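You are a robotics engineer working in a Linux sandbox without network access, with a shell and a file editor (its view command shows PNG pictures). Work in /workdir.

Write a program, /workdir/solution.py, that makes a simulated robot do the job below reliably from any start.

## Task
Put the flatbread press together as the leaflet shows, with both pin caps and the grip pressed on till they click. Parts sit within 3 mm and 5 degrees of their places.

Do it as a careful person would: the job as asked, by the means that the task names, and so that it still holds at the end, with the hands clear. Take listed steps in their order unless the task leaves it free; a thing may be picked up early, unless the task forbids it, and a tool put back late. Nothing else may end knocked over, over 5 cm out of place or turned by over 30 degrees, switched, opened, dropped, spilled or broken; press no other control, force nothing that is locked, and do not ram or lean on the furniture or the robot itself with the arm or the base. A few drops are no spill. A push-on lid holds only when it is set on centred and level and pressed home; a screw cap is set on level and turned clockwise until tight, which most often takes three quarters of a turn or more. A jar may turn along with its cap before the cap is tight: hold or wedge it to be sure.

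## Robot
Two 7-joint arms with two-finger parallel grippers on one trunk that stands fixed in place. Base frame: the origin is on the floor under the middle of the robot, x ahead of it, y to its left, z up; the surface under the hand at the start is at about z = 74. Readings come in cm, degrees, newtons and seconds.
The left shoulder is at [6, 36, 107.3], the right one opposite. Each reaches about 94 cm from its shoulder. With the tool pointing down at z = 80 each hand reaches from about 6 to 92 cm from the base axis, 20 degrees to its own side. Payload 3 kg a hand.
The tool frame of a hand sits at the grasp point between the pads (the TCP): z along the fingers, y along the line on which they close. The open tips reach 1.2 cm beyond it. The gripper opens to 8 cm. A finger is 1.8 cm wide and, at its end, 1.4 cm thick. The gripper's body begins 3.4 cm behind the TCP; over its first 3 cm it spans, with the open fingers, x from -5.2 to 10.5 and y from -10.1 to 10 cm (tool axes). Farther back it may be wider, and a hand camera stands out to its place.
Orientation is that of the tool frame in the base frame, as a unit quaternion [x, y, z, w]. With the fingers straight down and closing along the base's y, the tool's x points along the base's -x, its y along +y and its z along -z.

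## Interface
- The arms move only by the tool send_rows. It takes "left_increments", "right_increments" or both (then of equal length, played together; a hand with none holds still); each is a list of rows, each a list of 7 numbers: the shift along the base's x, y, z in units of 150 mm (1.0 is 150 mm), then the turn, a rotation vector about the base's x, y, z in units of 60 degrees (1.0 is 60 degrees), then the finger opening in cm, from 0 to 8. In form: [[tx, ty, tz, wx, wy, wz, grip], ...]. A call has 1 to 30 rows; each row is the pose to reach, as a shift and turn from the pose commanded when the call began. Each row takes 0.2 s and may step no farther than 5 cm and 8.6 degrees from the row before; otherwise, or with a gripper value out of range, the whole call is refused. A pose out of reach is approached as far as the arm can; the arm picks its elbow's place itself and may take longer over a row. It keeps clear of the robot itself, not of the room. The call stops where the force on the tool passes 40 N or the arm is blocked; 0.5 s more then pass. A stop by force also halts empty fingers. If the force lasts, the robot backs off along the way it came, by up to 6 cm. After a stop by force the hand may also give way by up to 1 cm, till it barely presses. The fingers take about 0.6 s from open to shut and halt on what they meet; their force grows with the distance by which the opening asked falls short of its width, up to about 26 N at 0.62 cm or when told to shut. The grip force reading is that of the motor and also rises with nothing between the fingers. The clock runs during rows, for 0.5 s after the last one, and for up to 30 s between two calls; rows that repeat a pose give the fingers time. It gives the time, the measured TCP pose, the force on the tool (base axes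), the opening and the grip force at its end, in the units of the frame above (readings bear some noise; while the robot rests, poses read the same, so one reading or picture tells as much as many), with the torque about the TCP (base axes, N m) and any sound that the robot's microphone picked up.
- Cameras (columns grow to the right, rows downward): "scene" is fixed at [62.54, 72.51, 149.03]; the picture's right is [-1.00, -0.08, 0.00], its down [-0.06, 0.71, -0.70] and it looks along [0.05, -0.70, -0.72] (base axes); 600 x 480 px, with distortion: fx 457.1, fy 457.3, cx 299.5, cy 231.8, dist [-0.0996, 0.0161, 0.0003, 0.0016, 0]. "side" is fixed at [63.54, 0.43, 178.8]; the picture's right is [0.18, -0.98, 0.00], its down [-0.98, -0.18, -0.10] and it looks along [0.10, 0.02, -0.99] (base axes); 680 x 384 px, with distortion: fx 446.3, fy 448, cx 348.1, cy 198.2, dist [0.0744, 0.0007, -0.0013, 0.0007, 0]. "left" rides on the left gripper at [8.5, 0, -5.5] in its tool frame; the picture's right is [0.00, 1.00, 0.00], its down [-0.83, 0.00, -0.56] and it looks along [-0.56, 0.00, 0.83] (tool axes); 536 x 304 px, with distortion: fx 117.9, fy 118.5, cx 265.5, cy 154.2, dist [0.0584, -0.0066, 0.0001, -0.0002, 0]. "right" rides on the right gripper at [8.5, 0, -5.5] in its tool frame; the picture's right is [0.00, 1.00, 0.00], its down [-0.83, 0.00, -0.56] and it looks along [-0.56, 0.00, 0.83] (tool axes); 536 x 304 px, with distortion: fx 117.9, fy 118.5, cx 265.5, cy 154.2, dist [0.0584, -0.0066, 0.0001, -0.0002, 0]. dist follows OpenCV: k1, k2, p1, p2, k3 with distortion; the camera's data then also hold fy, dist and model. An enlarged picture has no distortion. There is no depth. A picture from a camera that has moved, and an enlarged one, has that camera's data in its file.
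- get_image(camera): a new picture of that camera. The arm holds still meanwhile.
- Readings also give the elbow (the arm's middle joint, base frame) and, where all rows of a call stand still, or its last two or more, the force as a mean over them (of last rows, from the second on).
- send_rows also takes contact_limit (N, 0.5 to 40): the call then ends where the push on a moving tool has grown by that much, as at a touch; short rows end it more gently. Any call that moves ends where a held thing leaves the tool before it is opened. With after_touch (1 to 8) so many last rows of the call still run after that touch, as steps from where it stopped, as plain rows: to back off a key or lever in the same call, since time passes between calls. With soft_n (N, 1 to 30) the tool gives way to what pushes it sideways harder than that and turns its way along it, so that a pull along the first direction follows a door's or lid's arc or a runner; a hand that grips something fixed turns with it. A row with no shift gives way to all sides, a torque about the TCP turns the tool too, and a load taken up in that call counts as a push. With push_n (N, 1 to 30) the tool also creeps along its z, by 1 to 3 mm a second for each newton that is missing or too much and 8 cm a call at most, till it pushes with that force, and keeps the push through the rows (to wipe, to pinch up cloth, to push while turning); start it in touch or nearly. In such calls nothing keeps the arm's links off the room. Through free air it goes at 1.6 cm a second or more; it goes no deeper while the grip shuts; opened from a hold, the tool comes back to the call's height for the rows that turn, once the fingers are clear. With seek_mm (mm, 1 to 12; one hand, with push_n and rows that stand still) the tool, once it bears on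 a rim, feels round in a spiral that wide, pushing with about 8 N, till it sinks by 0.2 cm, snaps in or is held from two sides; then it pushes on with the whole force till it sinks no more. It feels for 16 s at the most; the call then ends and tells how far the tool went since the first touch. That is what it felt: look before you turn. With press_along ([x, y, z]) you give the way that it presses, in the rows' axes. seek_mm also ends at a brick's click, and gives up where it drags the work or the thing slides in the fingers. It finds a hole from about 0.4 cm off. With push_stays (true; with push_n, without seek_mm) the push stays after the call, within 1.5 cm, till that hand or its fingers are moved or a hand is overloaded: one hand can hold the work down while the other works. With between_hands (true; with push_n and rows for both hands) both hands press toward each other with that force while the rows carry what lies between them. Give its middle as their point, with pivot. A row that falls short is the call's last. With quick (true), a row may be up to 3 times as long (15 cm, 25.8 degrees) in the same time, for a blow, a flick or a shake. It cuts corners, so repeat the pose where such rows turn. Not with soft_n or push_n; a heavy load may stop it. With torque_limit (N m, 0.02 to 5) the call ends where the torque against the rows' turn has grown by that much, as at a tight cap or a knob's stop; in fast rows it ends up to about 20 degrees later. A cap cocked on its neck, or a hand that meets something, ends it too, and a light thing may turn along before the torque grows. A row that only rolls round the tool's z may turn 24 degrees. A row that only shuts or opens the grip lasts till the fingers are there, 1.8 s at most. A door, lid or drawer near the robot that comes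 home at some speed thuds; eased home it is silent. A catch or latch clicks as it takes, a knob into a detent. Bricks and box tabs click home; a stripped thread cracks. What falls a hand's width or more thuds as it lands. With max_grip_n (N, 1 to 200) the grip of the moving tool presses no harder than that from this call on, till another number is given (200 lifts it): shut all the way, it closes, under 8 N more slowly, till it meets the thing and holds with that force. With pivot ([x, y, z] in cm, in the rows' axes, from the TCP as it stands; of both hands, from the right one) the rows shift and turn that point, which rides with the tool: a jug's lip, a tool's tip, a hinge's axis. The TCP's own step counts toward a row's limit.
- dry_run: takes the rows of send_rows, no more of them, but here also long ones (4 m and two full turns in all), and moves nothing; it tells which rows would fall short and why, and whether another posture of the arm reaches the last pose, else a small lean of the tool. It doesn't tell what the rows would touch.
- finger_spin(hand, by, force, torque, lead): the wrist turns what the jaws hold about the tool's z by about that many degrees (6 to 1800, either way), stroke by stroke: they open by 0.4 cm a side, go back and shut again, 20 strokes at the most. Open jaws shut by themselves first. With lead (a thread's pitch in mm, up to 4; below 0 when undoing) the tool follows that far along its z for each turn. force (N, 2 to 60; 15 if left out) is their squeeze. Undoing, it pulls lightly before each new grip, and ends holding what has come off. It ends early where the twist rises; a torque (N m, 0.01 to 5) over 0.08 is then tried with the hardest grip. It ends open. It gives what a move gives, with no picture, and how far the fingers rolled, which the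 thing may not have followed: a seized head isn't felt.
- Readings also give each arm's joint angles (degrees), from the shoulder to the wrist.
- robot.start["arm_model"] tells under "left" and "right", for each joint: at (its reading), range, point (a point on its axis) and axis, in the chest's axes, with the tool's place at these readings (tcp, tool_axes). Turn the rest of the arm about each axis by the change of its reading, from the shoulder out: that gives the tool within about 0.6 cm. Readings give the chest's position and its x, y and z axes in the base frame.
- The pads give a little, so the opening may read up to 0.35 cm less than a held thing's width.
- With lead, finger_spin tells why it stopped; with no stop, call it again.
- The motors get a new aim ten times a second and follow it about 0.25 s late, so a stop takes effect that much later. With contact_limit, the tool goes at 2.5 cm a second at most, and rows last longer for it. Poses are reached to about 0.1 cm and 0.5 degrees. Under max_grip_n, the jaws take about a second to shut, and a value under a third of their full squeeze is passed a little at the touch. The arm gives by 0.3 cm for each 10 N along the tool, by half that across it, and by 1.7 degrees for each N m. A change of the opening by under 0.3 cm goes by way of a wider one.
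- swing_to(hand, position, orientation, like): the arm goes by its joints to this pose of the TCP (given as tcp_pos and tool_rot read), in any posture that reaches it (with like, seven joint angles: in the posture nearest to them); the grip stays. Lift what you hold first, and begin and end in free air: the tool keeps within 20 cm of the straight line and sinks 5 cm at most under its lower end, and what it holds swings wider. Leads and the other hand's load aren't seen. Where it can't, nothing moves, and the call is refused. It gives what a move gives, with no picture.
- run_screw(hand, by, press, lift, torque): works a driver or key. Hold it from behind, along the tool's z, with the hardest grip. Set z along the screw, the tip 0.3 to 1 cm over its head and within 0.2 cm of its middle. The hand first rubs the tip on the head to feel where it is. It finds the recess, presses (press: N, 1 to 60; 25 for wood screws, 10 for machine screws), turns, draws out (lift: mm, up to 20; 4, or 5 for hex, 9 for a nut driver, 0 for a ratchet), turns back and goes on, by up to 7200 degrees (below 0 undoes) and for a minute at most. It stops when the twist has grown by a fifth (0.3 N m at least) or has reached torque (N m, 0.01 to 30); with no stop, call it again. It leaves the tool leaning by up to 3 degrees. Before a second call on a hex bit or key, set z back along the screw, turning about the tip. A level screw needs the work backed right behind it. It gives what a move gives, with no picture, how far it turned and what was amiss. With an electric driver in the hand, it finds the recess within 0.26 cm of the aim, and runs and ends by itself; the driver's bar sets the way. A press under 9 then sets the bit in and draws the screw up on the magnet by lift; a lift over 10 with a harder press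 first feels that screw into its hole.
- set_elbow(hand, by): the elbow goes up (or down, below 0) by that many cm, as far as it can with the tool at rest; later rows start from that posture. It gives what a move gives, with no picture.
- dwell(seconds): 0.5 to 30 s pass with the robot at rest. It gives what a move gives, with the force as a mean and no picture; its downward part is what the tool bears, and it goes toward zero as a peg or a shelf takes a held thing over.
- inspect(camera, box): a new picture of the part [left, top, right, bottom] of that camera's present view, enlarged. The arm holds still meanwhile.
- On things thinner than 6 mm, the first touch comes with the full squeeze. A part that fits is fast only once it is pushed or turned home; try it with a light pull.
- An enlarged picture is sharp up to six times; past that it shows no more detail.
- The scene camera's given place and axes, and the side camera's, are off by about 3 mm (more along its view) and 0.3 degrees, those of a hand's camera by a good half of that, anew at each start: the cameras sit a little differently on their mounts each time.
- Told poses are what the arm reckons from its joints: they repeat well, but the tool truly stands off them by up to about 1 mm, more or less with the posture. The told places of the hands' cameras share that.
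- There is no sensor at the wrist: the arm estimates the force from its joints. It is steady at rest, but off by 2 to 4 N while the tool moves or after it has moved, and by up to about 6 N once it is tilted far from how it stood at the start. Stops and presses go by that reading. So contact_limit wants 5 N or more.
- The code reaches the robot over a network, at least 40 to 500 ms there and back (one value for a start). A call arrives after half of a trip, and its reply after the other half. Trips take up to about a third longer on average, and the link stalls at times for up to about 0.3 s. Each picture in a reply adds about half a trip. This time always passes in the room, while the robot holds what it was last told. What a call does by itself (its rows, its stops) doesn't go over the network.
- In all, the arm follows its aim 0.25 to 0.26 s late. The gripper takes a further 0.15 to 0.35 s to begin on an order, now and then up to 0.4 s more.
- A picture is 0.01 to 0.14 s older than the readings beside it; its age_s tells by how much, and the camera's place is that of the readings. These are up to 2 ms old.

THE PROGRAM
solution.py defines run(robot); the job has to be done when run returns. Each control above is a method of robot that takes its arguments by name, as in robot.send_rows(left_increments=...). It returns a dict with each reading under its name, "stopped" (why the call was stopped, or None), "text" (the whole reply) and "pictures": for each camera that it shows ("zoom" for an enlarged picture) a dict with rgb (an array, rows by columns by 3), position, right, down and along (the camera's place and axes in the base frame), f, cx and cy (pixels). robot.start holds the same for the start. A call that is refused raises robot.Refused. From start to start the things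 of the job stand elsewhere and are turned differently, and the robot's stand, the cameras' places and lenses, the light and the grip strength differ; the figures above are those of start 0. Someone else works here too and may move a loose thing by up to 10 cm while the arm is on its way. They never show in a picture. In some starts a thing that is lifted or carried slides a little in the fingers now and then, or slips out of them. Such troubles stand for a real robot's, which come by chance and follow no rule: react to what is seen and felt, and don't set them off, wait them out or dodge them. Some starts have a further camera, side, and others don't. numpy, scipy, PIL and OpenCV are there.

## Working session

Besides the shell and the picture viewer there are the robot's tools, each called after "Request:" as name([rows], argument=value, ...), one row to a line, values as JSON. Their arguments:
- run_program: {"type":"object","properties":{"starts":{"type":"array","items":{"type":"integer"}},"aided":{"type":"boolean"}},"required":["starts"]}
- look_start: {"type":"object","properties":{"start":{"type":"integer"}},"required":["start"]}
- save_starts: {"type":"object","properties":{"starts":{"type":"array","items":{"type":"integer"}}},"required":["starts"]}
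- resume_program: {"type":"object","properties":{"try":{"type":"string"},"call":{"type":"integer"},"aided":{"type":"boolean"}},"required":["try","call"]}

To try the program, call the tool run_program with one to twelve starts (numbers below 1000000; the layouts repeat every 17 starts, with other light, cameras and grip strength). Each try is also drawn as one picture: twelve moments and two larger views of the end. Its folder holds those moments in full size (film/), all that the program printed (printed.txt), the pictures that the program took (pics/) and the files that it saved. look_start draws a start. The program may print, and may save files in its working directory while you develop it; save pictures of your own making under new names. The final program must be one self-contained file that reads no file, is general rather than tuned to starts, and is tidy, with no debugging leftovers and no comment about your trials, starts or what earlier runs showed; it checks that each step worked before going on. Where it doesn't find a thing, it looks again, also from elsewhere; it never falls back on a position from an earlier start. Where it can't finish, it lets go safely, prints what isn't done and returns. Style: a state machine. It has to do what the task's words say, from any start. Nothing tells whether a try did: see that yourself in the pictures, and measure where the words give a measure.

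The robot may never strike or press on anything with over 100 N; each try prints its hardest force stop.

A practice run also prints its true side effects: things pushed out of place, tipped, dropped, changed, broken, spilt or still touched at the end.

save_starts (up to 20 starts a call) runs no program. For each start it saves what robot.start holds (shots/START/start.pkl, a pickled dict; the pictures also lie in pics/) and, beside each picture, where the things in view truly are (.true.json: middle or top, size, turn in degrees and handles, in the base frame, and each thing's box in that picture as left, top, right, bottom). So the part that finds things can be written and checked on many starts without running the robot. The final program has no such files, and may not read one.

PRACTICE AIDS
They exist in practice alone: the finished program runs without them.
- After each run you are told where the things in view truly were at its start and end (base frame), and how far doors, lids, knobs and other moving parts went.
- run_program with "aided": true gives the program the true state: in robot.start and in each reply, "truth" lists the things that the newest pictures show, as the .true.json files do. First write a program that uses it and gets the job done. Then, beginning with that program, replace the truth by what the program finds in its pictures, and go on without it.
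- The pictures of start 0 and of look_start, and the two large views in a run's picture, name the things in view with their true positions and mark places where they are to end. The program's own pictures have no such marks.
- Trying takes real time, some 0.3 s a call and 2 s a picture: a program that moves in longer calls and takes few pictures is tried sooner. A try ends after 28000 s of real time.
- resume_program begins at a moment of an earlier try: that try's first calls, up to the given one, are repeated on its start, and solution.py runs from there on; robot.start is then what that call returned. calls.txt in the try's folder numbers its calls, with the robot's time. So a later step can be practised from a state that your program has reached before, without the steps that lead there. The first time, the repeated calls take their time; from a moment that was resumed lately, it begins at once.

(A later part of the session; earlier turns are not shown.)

View /tmp/o.png

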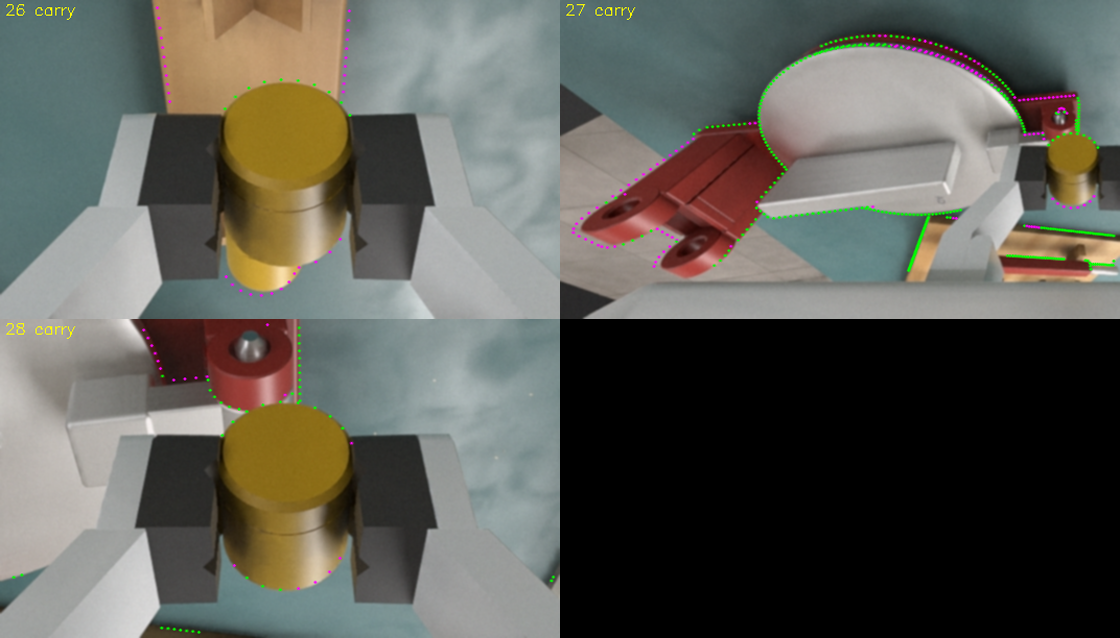

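```bash
cd /workdir && ls -la src dev runs | head -100 && wc -l src/*.py
```

```text
dev:
total 156
drwxr-xr-x 2 agent agent  4096 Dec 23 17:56 .
drwxr-xr-x 9 agent agent  4096 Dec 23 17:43 ..
-rw-r--r-- 1 agent agent  2247 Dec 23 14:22 base.py
-rw-r--r-- 1 agent agent   471 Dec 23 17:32 build.py
-rw-r--r-- 1 agent agent  5032 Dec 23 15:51 bundle.py
-rw-r--r-- 1 agent agent  1016 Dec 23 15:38 colstat.py
-rw-r--r-- 1 agent agent  6672 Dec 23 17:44 debug.py
-rw-r--r-- 1 agent agent 12014 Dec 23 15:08 exp2.py
-rw-r--r-- 1 agent agent  4006 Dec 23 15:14 exp3.py
-rw-r--r-- 1 agent agent   942 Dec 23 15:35 fing.py
-rw-r--r-- 1 agent agent  1369 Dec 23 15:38 fing2.py
-rw-r--r-- 1 agent agent 25211 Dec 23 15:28 layouts.pkl
-rw-r--r-- 1 agent agent   939 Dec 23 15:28 layouts.py
-rw-r--r-- 1 agent agent   641 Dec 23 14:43 load.py
-rw-r--r-- 1 agent agent  1924 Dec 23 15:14 mech.py
-rw-r--r-- 1 agent agent   755 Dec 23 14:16 mont.py
-rw-r--r-- 1 agent agent   865 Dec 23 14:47 ortho.py
-rw-r--r-- 1 agent agent   377 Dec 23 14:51 ortho2.py
-rw-r--r-- 1 agent agent   226 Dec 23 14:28 pk.py
-rw-r--r-- 1 agent agent   376 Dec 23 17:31 refit.py
-rw-r--r-- 1 agent agent  1423 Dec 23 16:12 rp.py
-rw-r--r-- 1 agent agent   671 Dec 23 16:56 show.py
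-rw-r--r-- 1 agent agent   718 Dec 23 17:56 stats.py
-rw-r--r-- 1 agent agent   661 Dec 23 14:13 summ.py
-rw-r--r-- 1 agent agent  1485 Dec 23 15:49 t_find.py
-rw-r--r-- 1 agent agent  1993 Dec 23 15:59 t_plan.py
-rw-r--r-- 1 agent agent  1640 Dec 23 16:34 t_rec.py
-rw-r--r-- 1 agent agent   691 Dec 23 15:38 truthpose.py
-rw-r--r-- 1 agent agent   788 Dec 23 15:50 wire.py

runs:
total 160
drwxr-xr-x 38 agent agent  4096 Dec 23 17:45 .
drwxr-xr-x  9 agent agent  4096 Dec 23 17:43 ..
drwxr-xr-x  4 agent agent  4096 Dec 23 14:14 002_start0
drwxr-xr-x  4 agent agent  4096 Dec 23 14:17 003_start2
drwxr-xr-x  4 agent agent  4096 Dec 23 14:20 004_start10
drwxr-xr-x  4 agent agent  4096 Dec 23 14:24 005_start5
drwxr-xr-x  4 agent agent  4096 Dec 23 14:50 006_start5
drwxr-xr-x  4 agent agent  4096 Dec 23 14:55 007_start5
drwxr-xr-x  4 agent agent  4096 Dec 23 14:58 008_start17
drwxr-xr-x  4 agent agent  4096 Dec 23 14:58 008_start18
drwxr-xr-x  4 agent agent  4096 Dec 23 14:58 008_start19
drwxr-xr-x  4 agent agent  4096 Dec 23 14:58 008_start20
drwxr-xr-x  4 agent agent  4096 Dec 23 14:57 008_start21
drwxr-xr-x  4 agent agent  4096 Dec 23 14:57 008_start22
drwxr-xr-x  4 agent agent  4096 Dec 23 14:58 008_start23
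drwxr-xr-x  4 agent agent  4096 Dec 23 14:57 008_start24
drwxr-xr-x  4 agent agent  4096 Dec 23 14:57 008_start25
drwxr-xr-x  4 agent agent  4096 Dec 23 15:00 009_start26
drwxr-xr-x  4 agent agent  4096 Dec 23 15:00 009_start27
drwxr-xr-x  4 agent agent  4096 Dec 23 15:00 009_start28
drwxr-xr-x  4 agent agent  4096 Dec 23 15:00 009_start29
drwxr-xr-x  4 agent agent  4096 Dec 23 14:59 009_start30
drwxr-xr-x  4 agent agent  4096 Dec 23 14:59 009_start31
drwxr-xr-x  4 agent agent  4096 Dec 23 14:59 009_start32
drwxr-xr-x  4 agent agent  4096 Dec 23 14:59 009_start33
drwxr-xr-x  4 agent agent  4096 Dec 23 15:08 010_start5
drwxr-xr-x  4 agent agent  4096 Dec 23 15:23 011_start5
drwxr-xr-x  4 agent agent  4096 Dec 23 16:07 012_start7
drwxr-xr-x  4 agent agent  4096 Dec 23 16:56 013_start7
drwxr-xr-x  4 agent agent  4096 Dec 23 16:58 014_start7
drwxr-xr-x  4 agent agent  4096 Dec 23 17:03 015_start7
drwxr-xr-x  4 agent agent  4096 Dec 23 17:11 016_start7
drwxr-xr-x  4 agent agent  4096 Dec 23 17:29 017_start7
drwxr-xr-x  4 agent agent  4096 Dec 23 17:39 018_start7
drwxr-xr-x  4 agent agent  4096 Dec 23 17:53 019_start0
drwxr-xr-x  4 agent agent  4096 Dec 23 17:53 019_start10
drwxr-xr-x  4 agent agent 12288 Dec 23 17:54 019_start5
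drwxr-xr-x  4 agent agent  4096 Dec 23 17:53 019_start9

src:
total 88
drwxr-xr-x 2 agent agent  4096 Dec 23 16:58 .
drwxr-xr-x 9 agent agent  4096 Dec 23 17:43 ..
-rw-r--r-- 1 agent agent   238 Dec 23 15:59 _head.py
-rw-r--r-- 1 agent agent  6701 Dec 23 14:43 a_geom.py
-rw-r--r-- 1 agent agent  5792 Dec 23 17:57 b_models.py
-rw-r--r-- 1 agent agent 15567 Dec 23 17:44 c_vision.py
-rw-r--r-- 1 agent agent  6172 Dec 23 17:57 d_arm.py
-rw-r--r-- 1 agent agent  6750 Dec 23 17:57 e_plan.py
-rw-r--r-- 1 agent agent 25254 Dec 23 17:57 f_job.py
   11 src/_head.py
  162 src/a_geom.py
  115 src/b_models.py
  302 src/c_vision.py
  124 src/d_arm.py
  141 src/e_plan.py
  531 src/f_job.py
 1386 total
```

```bash
cd /workdir && cat src/_head.py src/a_geom.py src/b_models.py
```

```text
"""Assembles the flatbread press: plate, pin, cap, lever, pin, cap, grip."""

import collections
import dataclasses
import functools
import itertools
import math

import cv2
import numpy as np
from scipy.spatial.transform import Rotation
# ---------------------------------------------------------------- geometry

X, Y, Z = np.eye(3)


def frame(origin=(0, 0, 0), axes=None):
    pose = np.eye(4)
    pose[:3, 3] = origin
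    if axes is not None:
        pose[:3, :3] = axes
    return pose


def shift(x=0.0, y=0.0, z=0.0):
    return frame((x, y, z))


def turn(axis, degrees):
    return frame(axes=cv2.Rodrigues(np.asarray(axis, float) * math.radians(degrees))[0])


def inverse(pose):
    return frame(-pose[:3, :3].T @ pose[:3, 3], pose[:3, :3].T)


def apply(pose, points):
    return np.asarray(points, float) @ pose[:3, :3].T + pose[:3, 3]


def unit(vector):
    return vector / np.maximum(np.linalg.norm(vector, axis=-1, keepdims=True), 1e-12)


def along(origin, direction):
    """The pose at origin whose x is the direction and whose y is level."""
    x = unit(np.asarray(direction, float))
    y = unit(np.cross(Z, x)) if abs(x[2]) < 0.999 else Y
    return frame(origin, np.column_stack([x, y, np.cross(x, y)]))


def heading(pose):
    return math.degrees(math.atan2(pose[1, 0], pose[0, 0]))


def difference(start, end):
    """The shift and the rotation vector (degrees, base axes) from one pose to another."""
    rotation = Rotation.from_matrix(end[:3, :3] @ start[:3, :3].T)
    return end[:3, 3] - start[:3, 3], rotation.as_rotvec(degrees=True)


def apart(start, end):
    """Distance and angle between two poses."""
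    offset, rotation = difference(start, end)
    return np.linalg.norm(offset), np.linalg.norm(rotation)


def nudged(pose, offset, rotation=(0, 0, 0)):
    """The pose shifted, and turned about its own origin, in base axes."""
    return frame(pose[:3, 3] + offset, turn(rotation, 1)[:3, :3] @ pose[:3, :3])


class Solid:
    """A box, or a cylinder along its own x, with slightly rounded edges."""

    def __init__(self, pose, half, is_round, colour, bevel):
        self.pose, self.half = pose, np.asarray(half, float)
        self.is_round, self.colour, self.bevel = is_round, colour, bevel

    def at(self, pose):
        return Solid(pose @ self.pose, self.half, self.is_round, self.colour, self.bevel)

    def outline(self, eye, spacing):
        """Points of the silhouette as seen from the eye, and their outward normals."""
        half = np.maximum(self.half - self.bevel, 1e-3)
        eye = apply(inverse(self.pose), eye)
        edges = self._round_edges if self.is_round else self._box_edges
        points, tangents = (np.concatenate(a) for a in zip(*edges(eye, half, spacing)))
        normals = unit(np.cross(tangents, points - eye))
        normals *= np.sign(np.sum(normals * points, axis=1))[:, None]
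        return apply(self.pose, points + self.bevel * normals), normals @ self.pose[:3, :3].T

    @staticmethod
    def _line(middle, axis, half_length, spacing):
        count = int(2 * half_length / spacing + 0.5)
        steps = ((np.arange(count) + 0.5) / max(count, 1) * 2 - 1) * half_length
        return middle + np.outer(steps, axis), np.tile(axis, (count, 1))

    def _box_edges(self, eye, half, spacing):
        yield np.zeros((0, 3)), np.zeros((0, 3))
        for i, a, b in itertools.product(range(3), (-1, 1), (-1, 1)):
            j, k = (i + 1) % 3, (i + 2) % 3
            if (a * eye[j] > half[j]) != (b * eye[k] > half[k]):
                middle = np.zeros(3)
                middle[j], middle[k] = a * half[j], b * half[k]
                yield self._line(middle, np.eye(3)[i], half[i], spacing)

    def _round_edges(self, eye, half, spacing):
        length, radius = half[:2]
        angles = np.linspace(0, 2 * np.pi, int(2 * np.pi * self.half[1] / spacing) + 4)[:-1]
        radial = np.outer(np.cos(angles), Y) + np.outer(np.sin(angles), Z)
        for end in (-1, 1):
            rim = radial[(radial @ eye > radius) != (end * eye[0] > length)]
            yield rim * radius + end * length * X, np.cross(X, rim)
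        away = math.hypot(eye[1], eye[2])
        for side in (-1, 1) if away > radius else ():
            angle = math.atan2(eye[2], eye[1]) + side * math.acos(radius / away)
            middle = radius * (math.cos(angle) * Y + math.sin(angle) * Z)
            yield self._line(middle, X, length, spacing)

    def skin(self, spacing):
        """Points spread over the surface."""
        counts = np.ceil(2 * self.half / spacing).astype(int) + (2 if self.is_round else 1)
        grid = np.stack(np.meshgrid(*(np.linspace(-1, 1, n) for n in counts)), -1).reshape(-1, 3)
        grid = grid[np.abs(grid).max(axis=1) > 0.999]
        if self.is_round:
            grid[:, 1:] = unit(grid[:, 1:]) * np.abs(grid[:, 1:]).max(axis=1, keepdims=True)
        return apply(self.pose, grid * self.half)

    def distance(self, points):
        """Signed distance of the points from the surface."""
        local = np.abs((points - self.pose[:3, 3]) @ self.pose[:3, :3])
        if self.is_round:
            local = np.stack([local[..., 0], np.hypot(local[..., 1], local[..., 2])], -1)
        over = local - self.half[:local.shape[-1]]
        return np.linalg.norm(np.maximum(over, 0), axis=-1) + np.minimum(over.max(axis=-1), 0)

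    def hit(self, eye, rays):
        """How far along each unit ray it is met; infinite for a miss."""
        eye = apply(inverse(self.pose), eye)
        rays = rays @ self.pose[:3, :3] + 1e-12
        slabs = 1 if self.is_round else 3
        middle = -eye[:slabs] / rays[:, :slabs]
        reach = self.half[:slabs] / np.abs(rays[:, :slabs])
        near, far = (middle - reach).max(axis=1), (middle + reach).min(axis=1)
        if self.is_round:
            square = np.sum(rays[:, 1:] ** 2, axis=1)
            middle = -(rays[:, 1:] @ eye[1:]) / square
            reach = middle ** 2 - (eye[1:] @ eye[1:] - self.half[1] ** 2) / square
            reach = np.sign(reach) * np.sqrt(np.abs(reach))
            near, far = np.maximum(near, middle - reach), np.minimum(far, middle + reach)
        return np.where((near < far) & (near > 0), near, np.inf)


def block(xs, ys, zs, colour="", bevel=0.08):
    spans = np.array([xs, ys, zs], float)
    return Solid(frame(spans.mean(axis=1)), np.ptp(spans, axis=1) / 2, False, colour, bevel)


def rod(start, end, radius, colour="", bevel=0.06):
    start, end = np.array(start, float), np.array(end, float)
    half = (np.linalg.norm(end - start) / 2, radius, radius)
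    return Solid(along((start + end) / 2, end - start), half, True, colour, bevel)


def placed(solids, pose):
    return [solid.at(pose) for solid in solids]


def ray_depths(solids, eye, points):
    """For each solid, how far from the eye it is met on the way toward each point."""
    rays = unit(points - eye)
    return np.array([solid.hit(eye, rays) for solid in solids])
# ---------------------------------------------------------------- the things and the hand

TABLE = 73.9
FAR_FORK, NEAR_FORK = shift(10.4, 0, 3.6), shift(-10.4, 0, 6.6)
DOWN = turn(Y, 180)


@dataclasses.dataclass(eq=False)
class Kind:
    """What a thing looks like and how it is handled. A push-on part goes on along its x."""

    name: str
    solids: list
    height: float                # of its origin over the table, as it may lie about
    key: tuple = (0, 0, 0)       # a point on the first solid, by which it is sought
    girth: float = 0.4           # how far that solid's colour reaches round the key
    turns: float = 180           # how far either way it may be turned from the base's x
    width: float = 0.0           # the opening that the fingers read when they hold it
    holds: tuple = ()            # the points by which it may be taken
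    depths: tuple = (0.0,)       # how far beyond the TCP such a point may lie
    sides: tuple = (-1, 1)       # toward which of its ends the camera may be as it is fitted
    lookouts: tuple = ((0, 0, 6),)  # from where, off its place, the camera sees past it to the press
    stroke: float = 0.0          # how far it slides on; nothing for a hinged part
    seam: float = 0.0            # where the dark line near a sleeve's closed end is


def fork(pose):
    x, z = pose[0, 3], pose[2, 3]
    return [block((x - 1.1, x + 1.1), (-2.55, 2.55), (1.8, z - 0.6), "red"),
            *(rod((x, s * 1.35, z), (x, s * 2.55, z), 1.1, "red") for s in (-1, 1))]


def cradle(x, y, half_x, half_y, top):
    return block((x - half_x, x + half_x), (y - half_y, y + half_y), (0.8, top))


BASE = Kind("base", [
    rod((0, 0, 1.8), (0, 0, 2), 7.9, "grey", 0.03), rod((0, 0, 0.9), (0, 0, 1.8), 8, "red"),
    block((-12, 12), (-2.5, 2.5), (0.9, 1.8), "red", 0.12), *fork(FAR_FORK), *fork(NEAR_FORK),
], height=0, key=(0, 0, 2), girth=6)
BOARD = Kind("parts board", [
    block((-12.75, 12.75), (-10.5, 10.5), (0, 0.8), "wood"),
    *(cradle(x, 7.5, 0.5, 1.6, 2.9) for x in (-7, 5)),
    *(cradle(x, -2.5, 0.4, 1.2, 2.4) for x in (4.8, 10.2)),
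    *(cradle(x, y, 0.6, 0.4, 2.9) for x in (-9.25, -1.75) for y in (-6.3, -1.5)),
], height=0, key=(2, 2, 0.8), girth=0, turns=90)
REST = Kind("cap rest", [
    block((-2.2, 2.2), (-6.5, 6.5), (0, 0.8), "wood"),
    *(cradle(0, y, 1.2, 0.75, 1.95) for y in (-3.5, 3.5)),
], height=0, key=(0, 0, 0.8), girth=0.8)
LEAFLET = Kind("leaflet", [
    block((0, 0.3), (-21, 21), zs, colour).at(turn(Y, 32)) for zs, colour in (((0.3, 10), "grey"), ((10, 32), ""))
], height=0, key=(0.6, 0, 1), girth=0, turns=50)
PLATE = Kind("plate", [
    rod((0, 0, 0), (0, 0, 0.6), 7.97, "grey", 0.1), rod((10.4, -1.28, 1.6), (10.4, 1.28, 1.6), 1.1, "grey"),
    block((5.5, 9.8), (-1.28, 1.28), (1.2, 2.3), "grey"), block((-6.6, 3.35), (-0.7, 0.7), (0.5, 4), "grey"),
], height=0, key=(0, 0, 0.6), girth=6, width=1.39, holds=((0.6, 0, 2.7),), sides=(1,), lookouts=((0, 14, 2),))
LEVER = Kind("lever", [
    block((0.6, 16.55), (-0.77, 0.77), (-0.6, 0.6), "red", 0.12), rod((0, -1.3, 0), (0, 1.3, 0), 1.1, "red"),
    rod((16.55, 0, 0), (20.6, 0, 0), 0.5, "steel"), rod((20.6, 0, 0), (21, 0, 0), 0.3, "steel", 0.15),
], height=2.4, key=(8.5, 0, 0), width=1.58, holds=((8, 0, 0),), depths=(0.7,), sides=(-1,),
    lookouts=((0, 12, 1),))
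PIN = Kind("pin", [
    rod((-0.87, 0, 0), (0.87, 0, 0), 1, "black", 0.1), rod((0.87, 0, 0), (7, 0, 0), 0.39, "steel"),
    rod((7, 0, 0), (7.4, 0, 0), 0.2, "steel", 0.1),
], height=2.4, width=1.86, holds=((0, 0, 0),), depths=(0.2, 0.5, 0.8), stroke=6.5)
CAP = Kind("cap", [
    rod((-1, 0, 0), (1, 0, 0), 0.99, "yellow"),
], height=2.2, width=1.88, holds=((-0.2, 0, 0),), depths=(0.3, 0.9), sides=(-1,), stroke=1.5, seam=-0.5)
GRIP = Kind("grip", [
    rod((-3.7, 0, 0), (3.6, 0, 0), 1.19, "black", 0.1), rod((-3.9, 0, 0), (-3.4, 0, 0), 1.05, "black", 0.15),
], height=2.4, width=2.3, holds=((0, 0, 0), (0.8, 0, 0)), depths=(0.2, 0.6), stroke=4.5, seam=-1.15,
    lookouts=((-8, 8, 8), (-8, -8, 8)))

Step = collections.namedtuple("Step", "name kind home")
PIN_HOME, CAP_HOME = turn(Z, 90) @ shift(-3.45), turn(Z, -90) @ shift(-3.6)
GRIP_HOME = shift(20.15) @ turn(Z, 180)
STEPS = (
    Step("plate", PLATE, shift(z=2)),
    Step("plate's pin", PIN, FAR_FORK @ PIN_HOME),
    Step("plate's pin cap", CAP, FAR_FORK @ CAP_HOME),
    Step("lever", LEVER, NEAR_FORK),
    Step("lever's pin", PIN, NEAR_FORK @ PIN_HOME),
    Step("lever's pin cap", CAP, NEAR_FORK @ CAP_HOME),
    Step("grip", GRIP, NEAR_FORK @ GRIP_HOME),
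)


@dataclasses.dataclass(eq=False)
class Thing:
    kind: Kind
    pose: np.ndarray


def solids_of(things):
    return [solid.at(thing.pose) for thing in things for solid in thing.kind.solids]


@functools.lru_cache(maxsize=None)
def hand_solids(opening):
    """The two fingers, each in two pieces, and then the rest of a hand, in its tool frame."""
    half = opening / 2
    tips = [block((-0.9, 0.9), (s * half, s * (half + 1.4)), (-0.6, 1.12), "black") for s in (-1, 1)]
    shanks = [block((-0.9, 0.9), (-0.55, 0.55), (-3.2, 0)).at(shift(0, s * (half + 1.2), -0.4) @ turn(X, s * 20))
              for s in (-1, 1)]
    return [*tips, *shanks,
            block((-2, 2), (-10.1, 10.1), (-6.5, -3.4)), block((-2.8, 2.8), (-10.1, 10.1), (-11, -6.5)),
            block((-5.2, -2), (-1.5, 1.5), (-8, -4.4)), rod((9, 0, -6.8), (3, 0, -9.2), 0.9),
            block((-1.2, 1.2), (-1.2, 1.2), (-1.2, 1.2)).at(shift(9.25, 0, -6.5) @ turn(Y, -34)),
            rod((0, 0, -10.6), (0, 0, -26), 4.6)]


PAD_FACES = [block((0.85, 0.9), (s * 4.25, s * 4.92), (-0.5, 0.97), "black", 0.01) for s in (-1, 1)]
PAD_BODIES = [block((-0.9, 0.85), (s * 3.9, s * 4.8), (-0.9, 0.85), "black") for s in (-1, 1)]
MOUNT = shift(8.5, 0, -5.49) @ turn(Y, -34.216) @ turn(Z, 90)
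```

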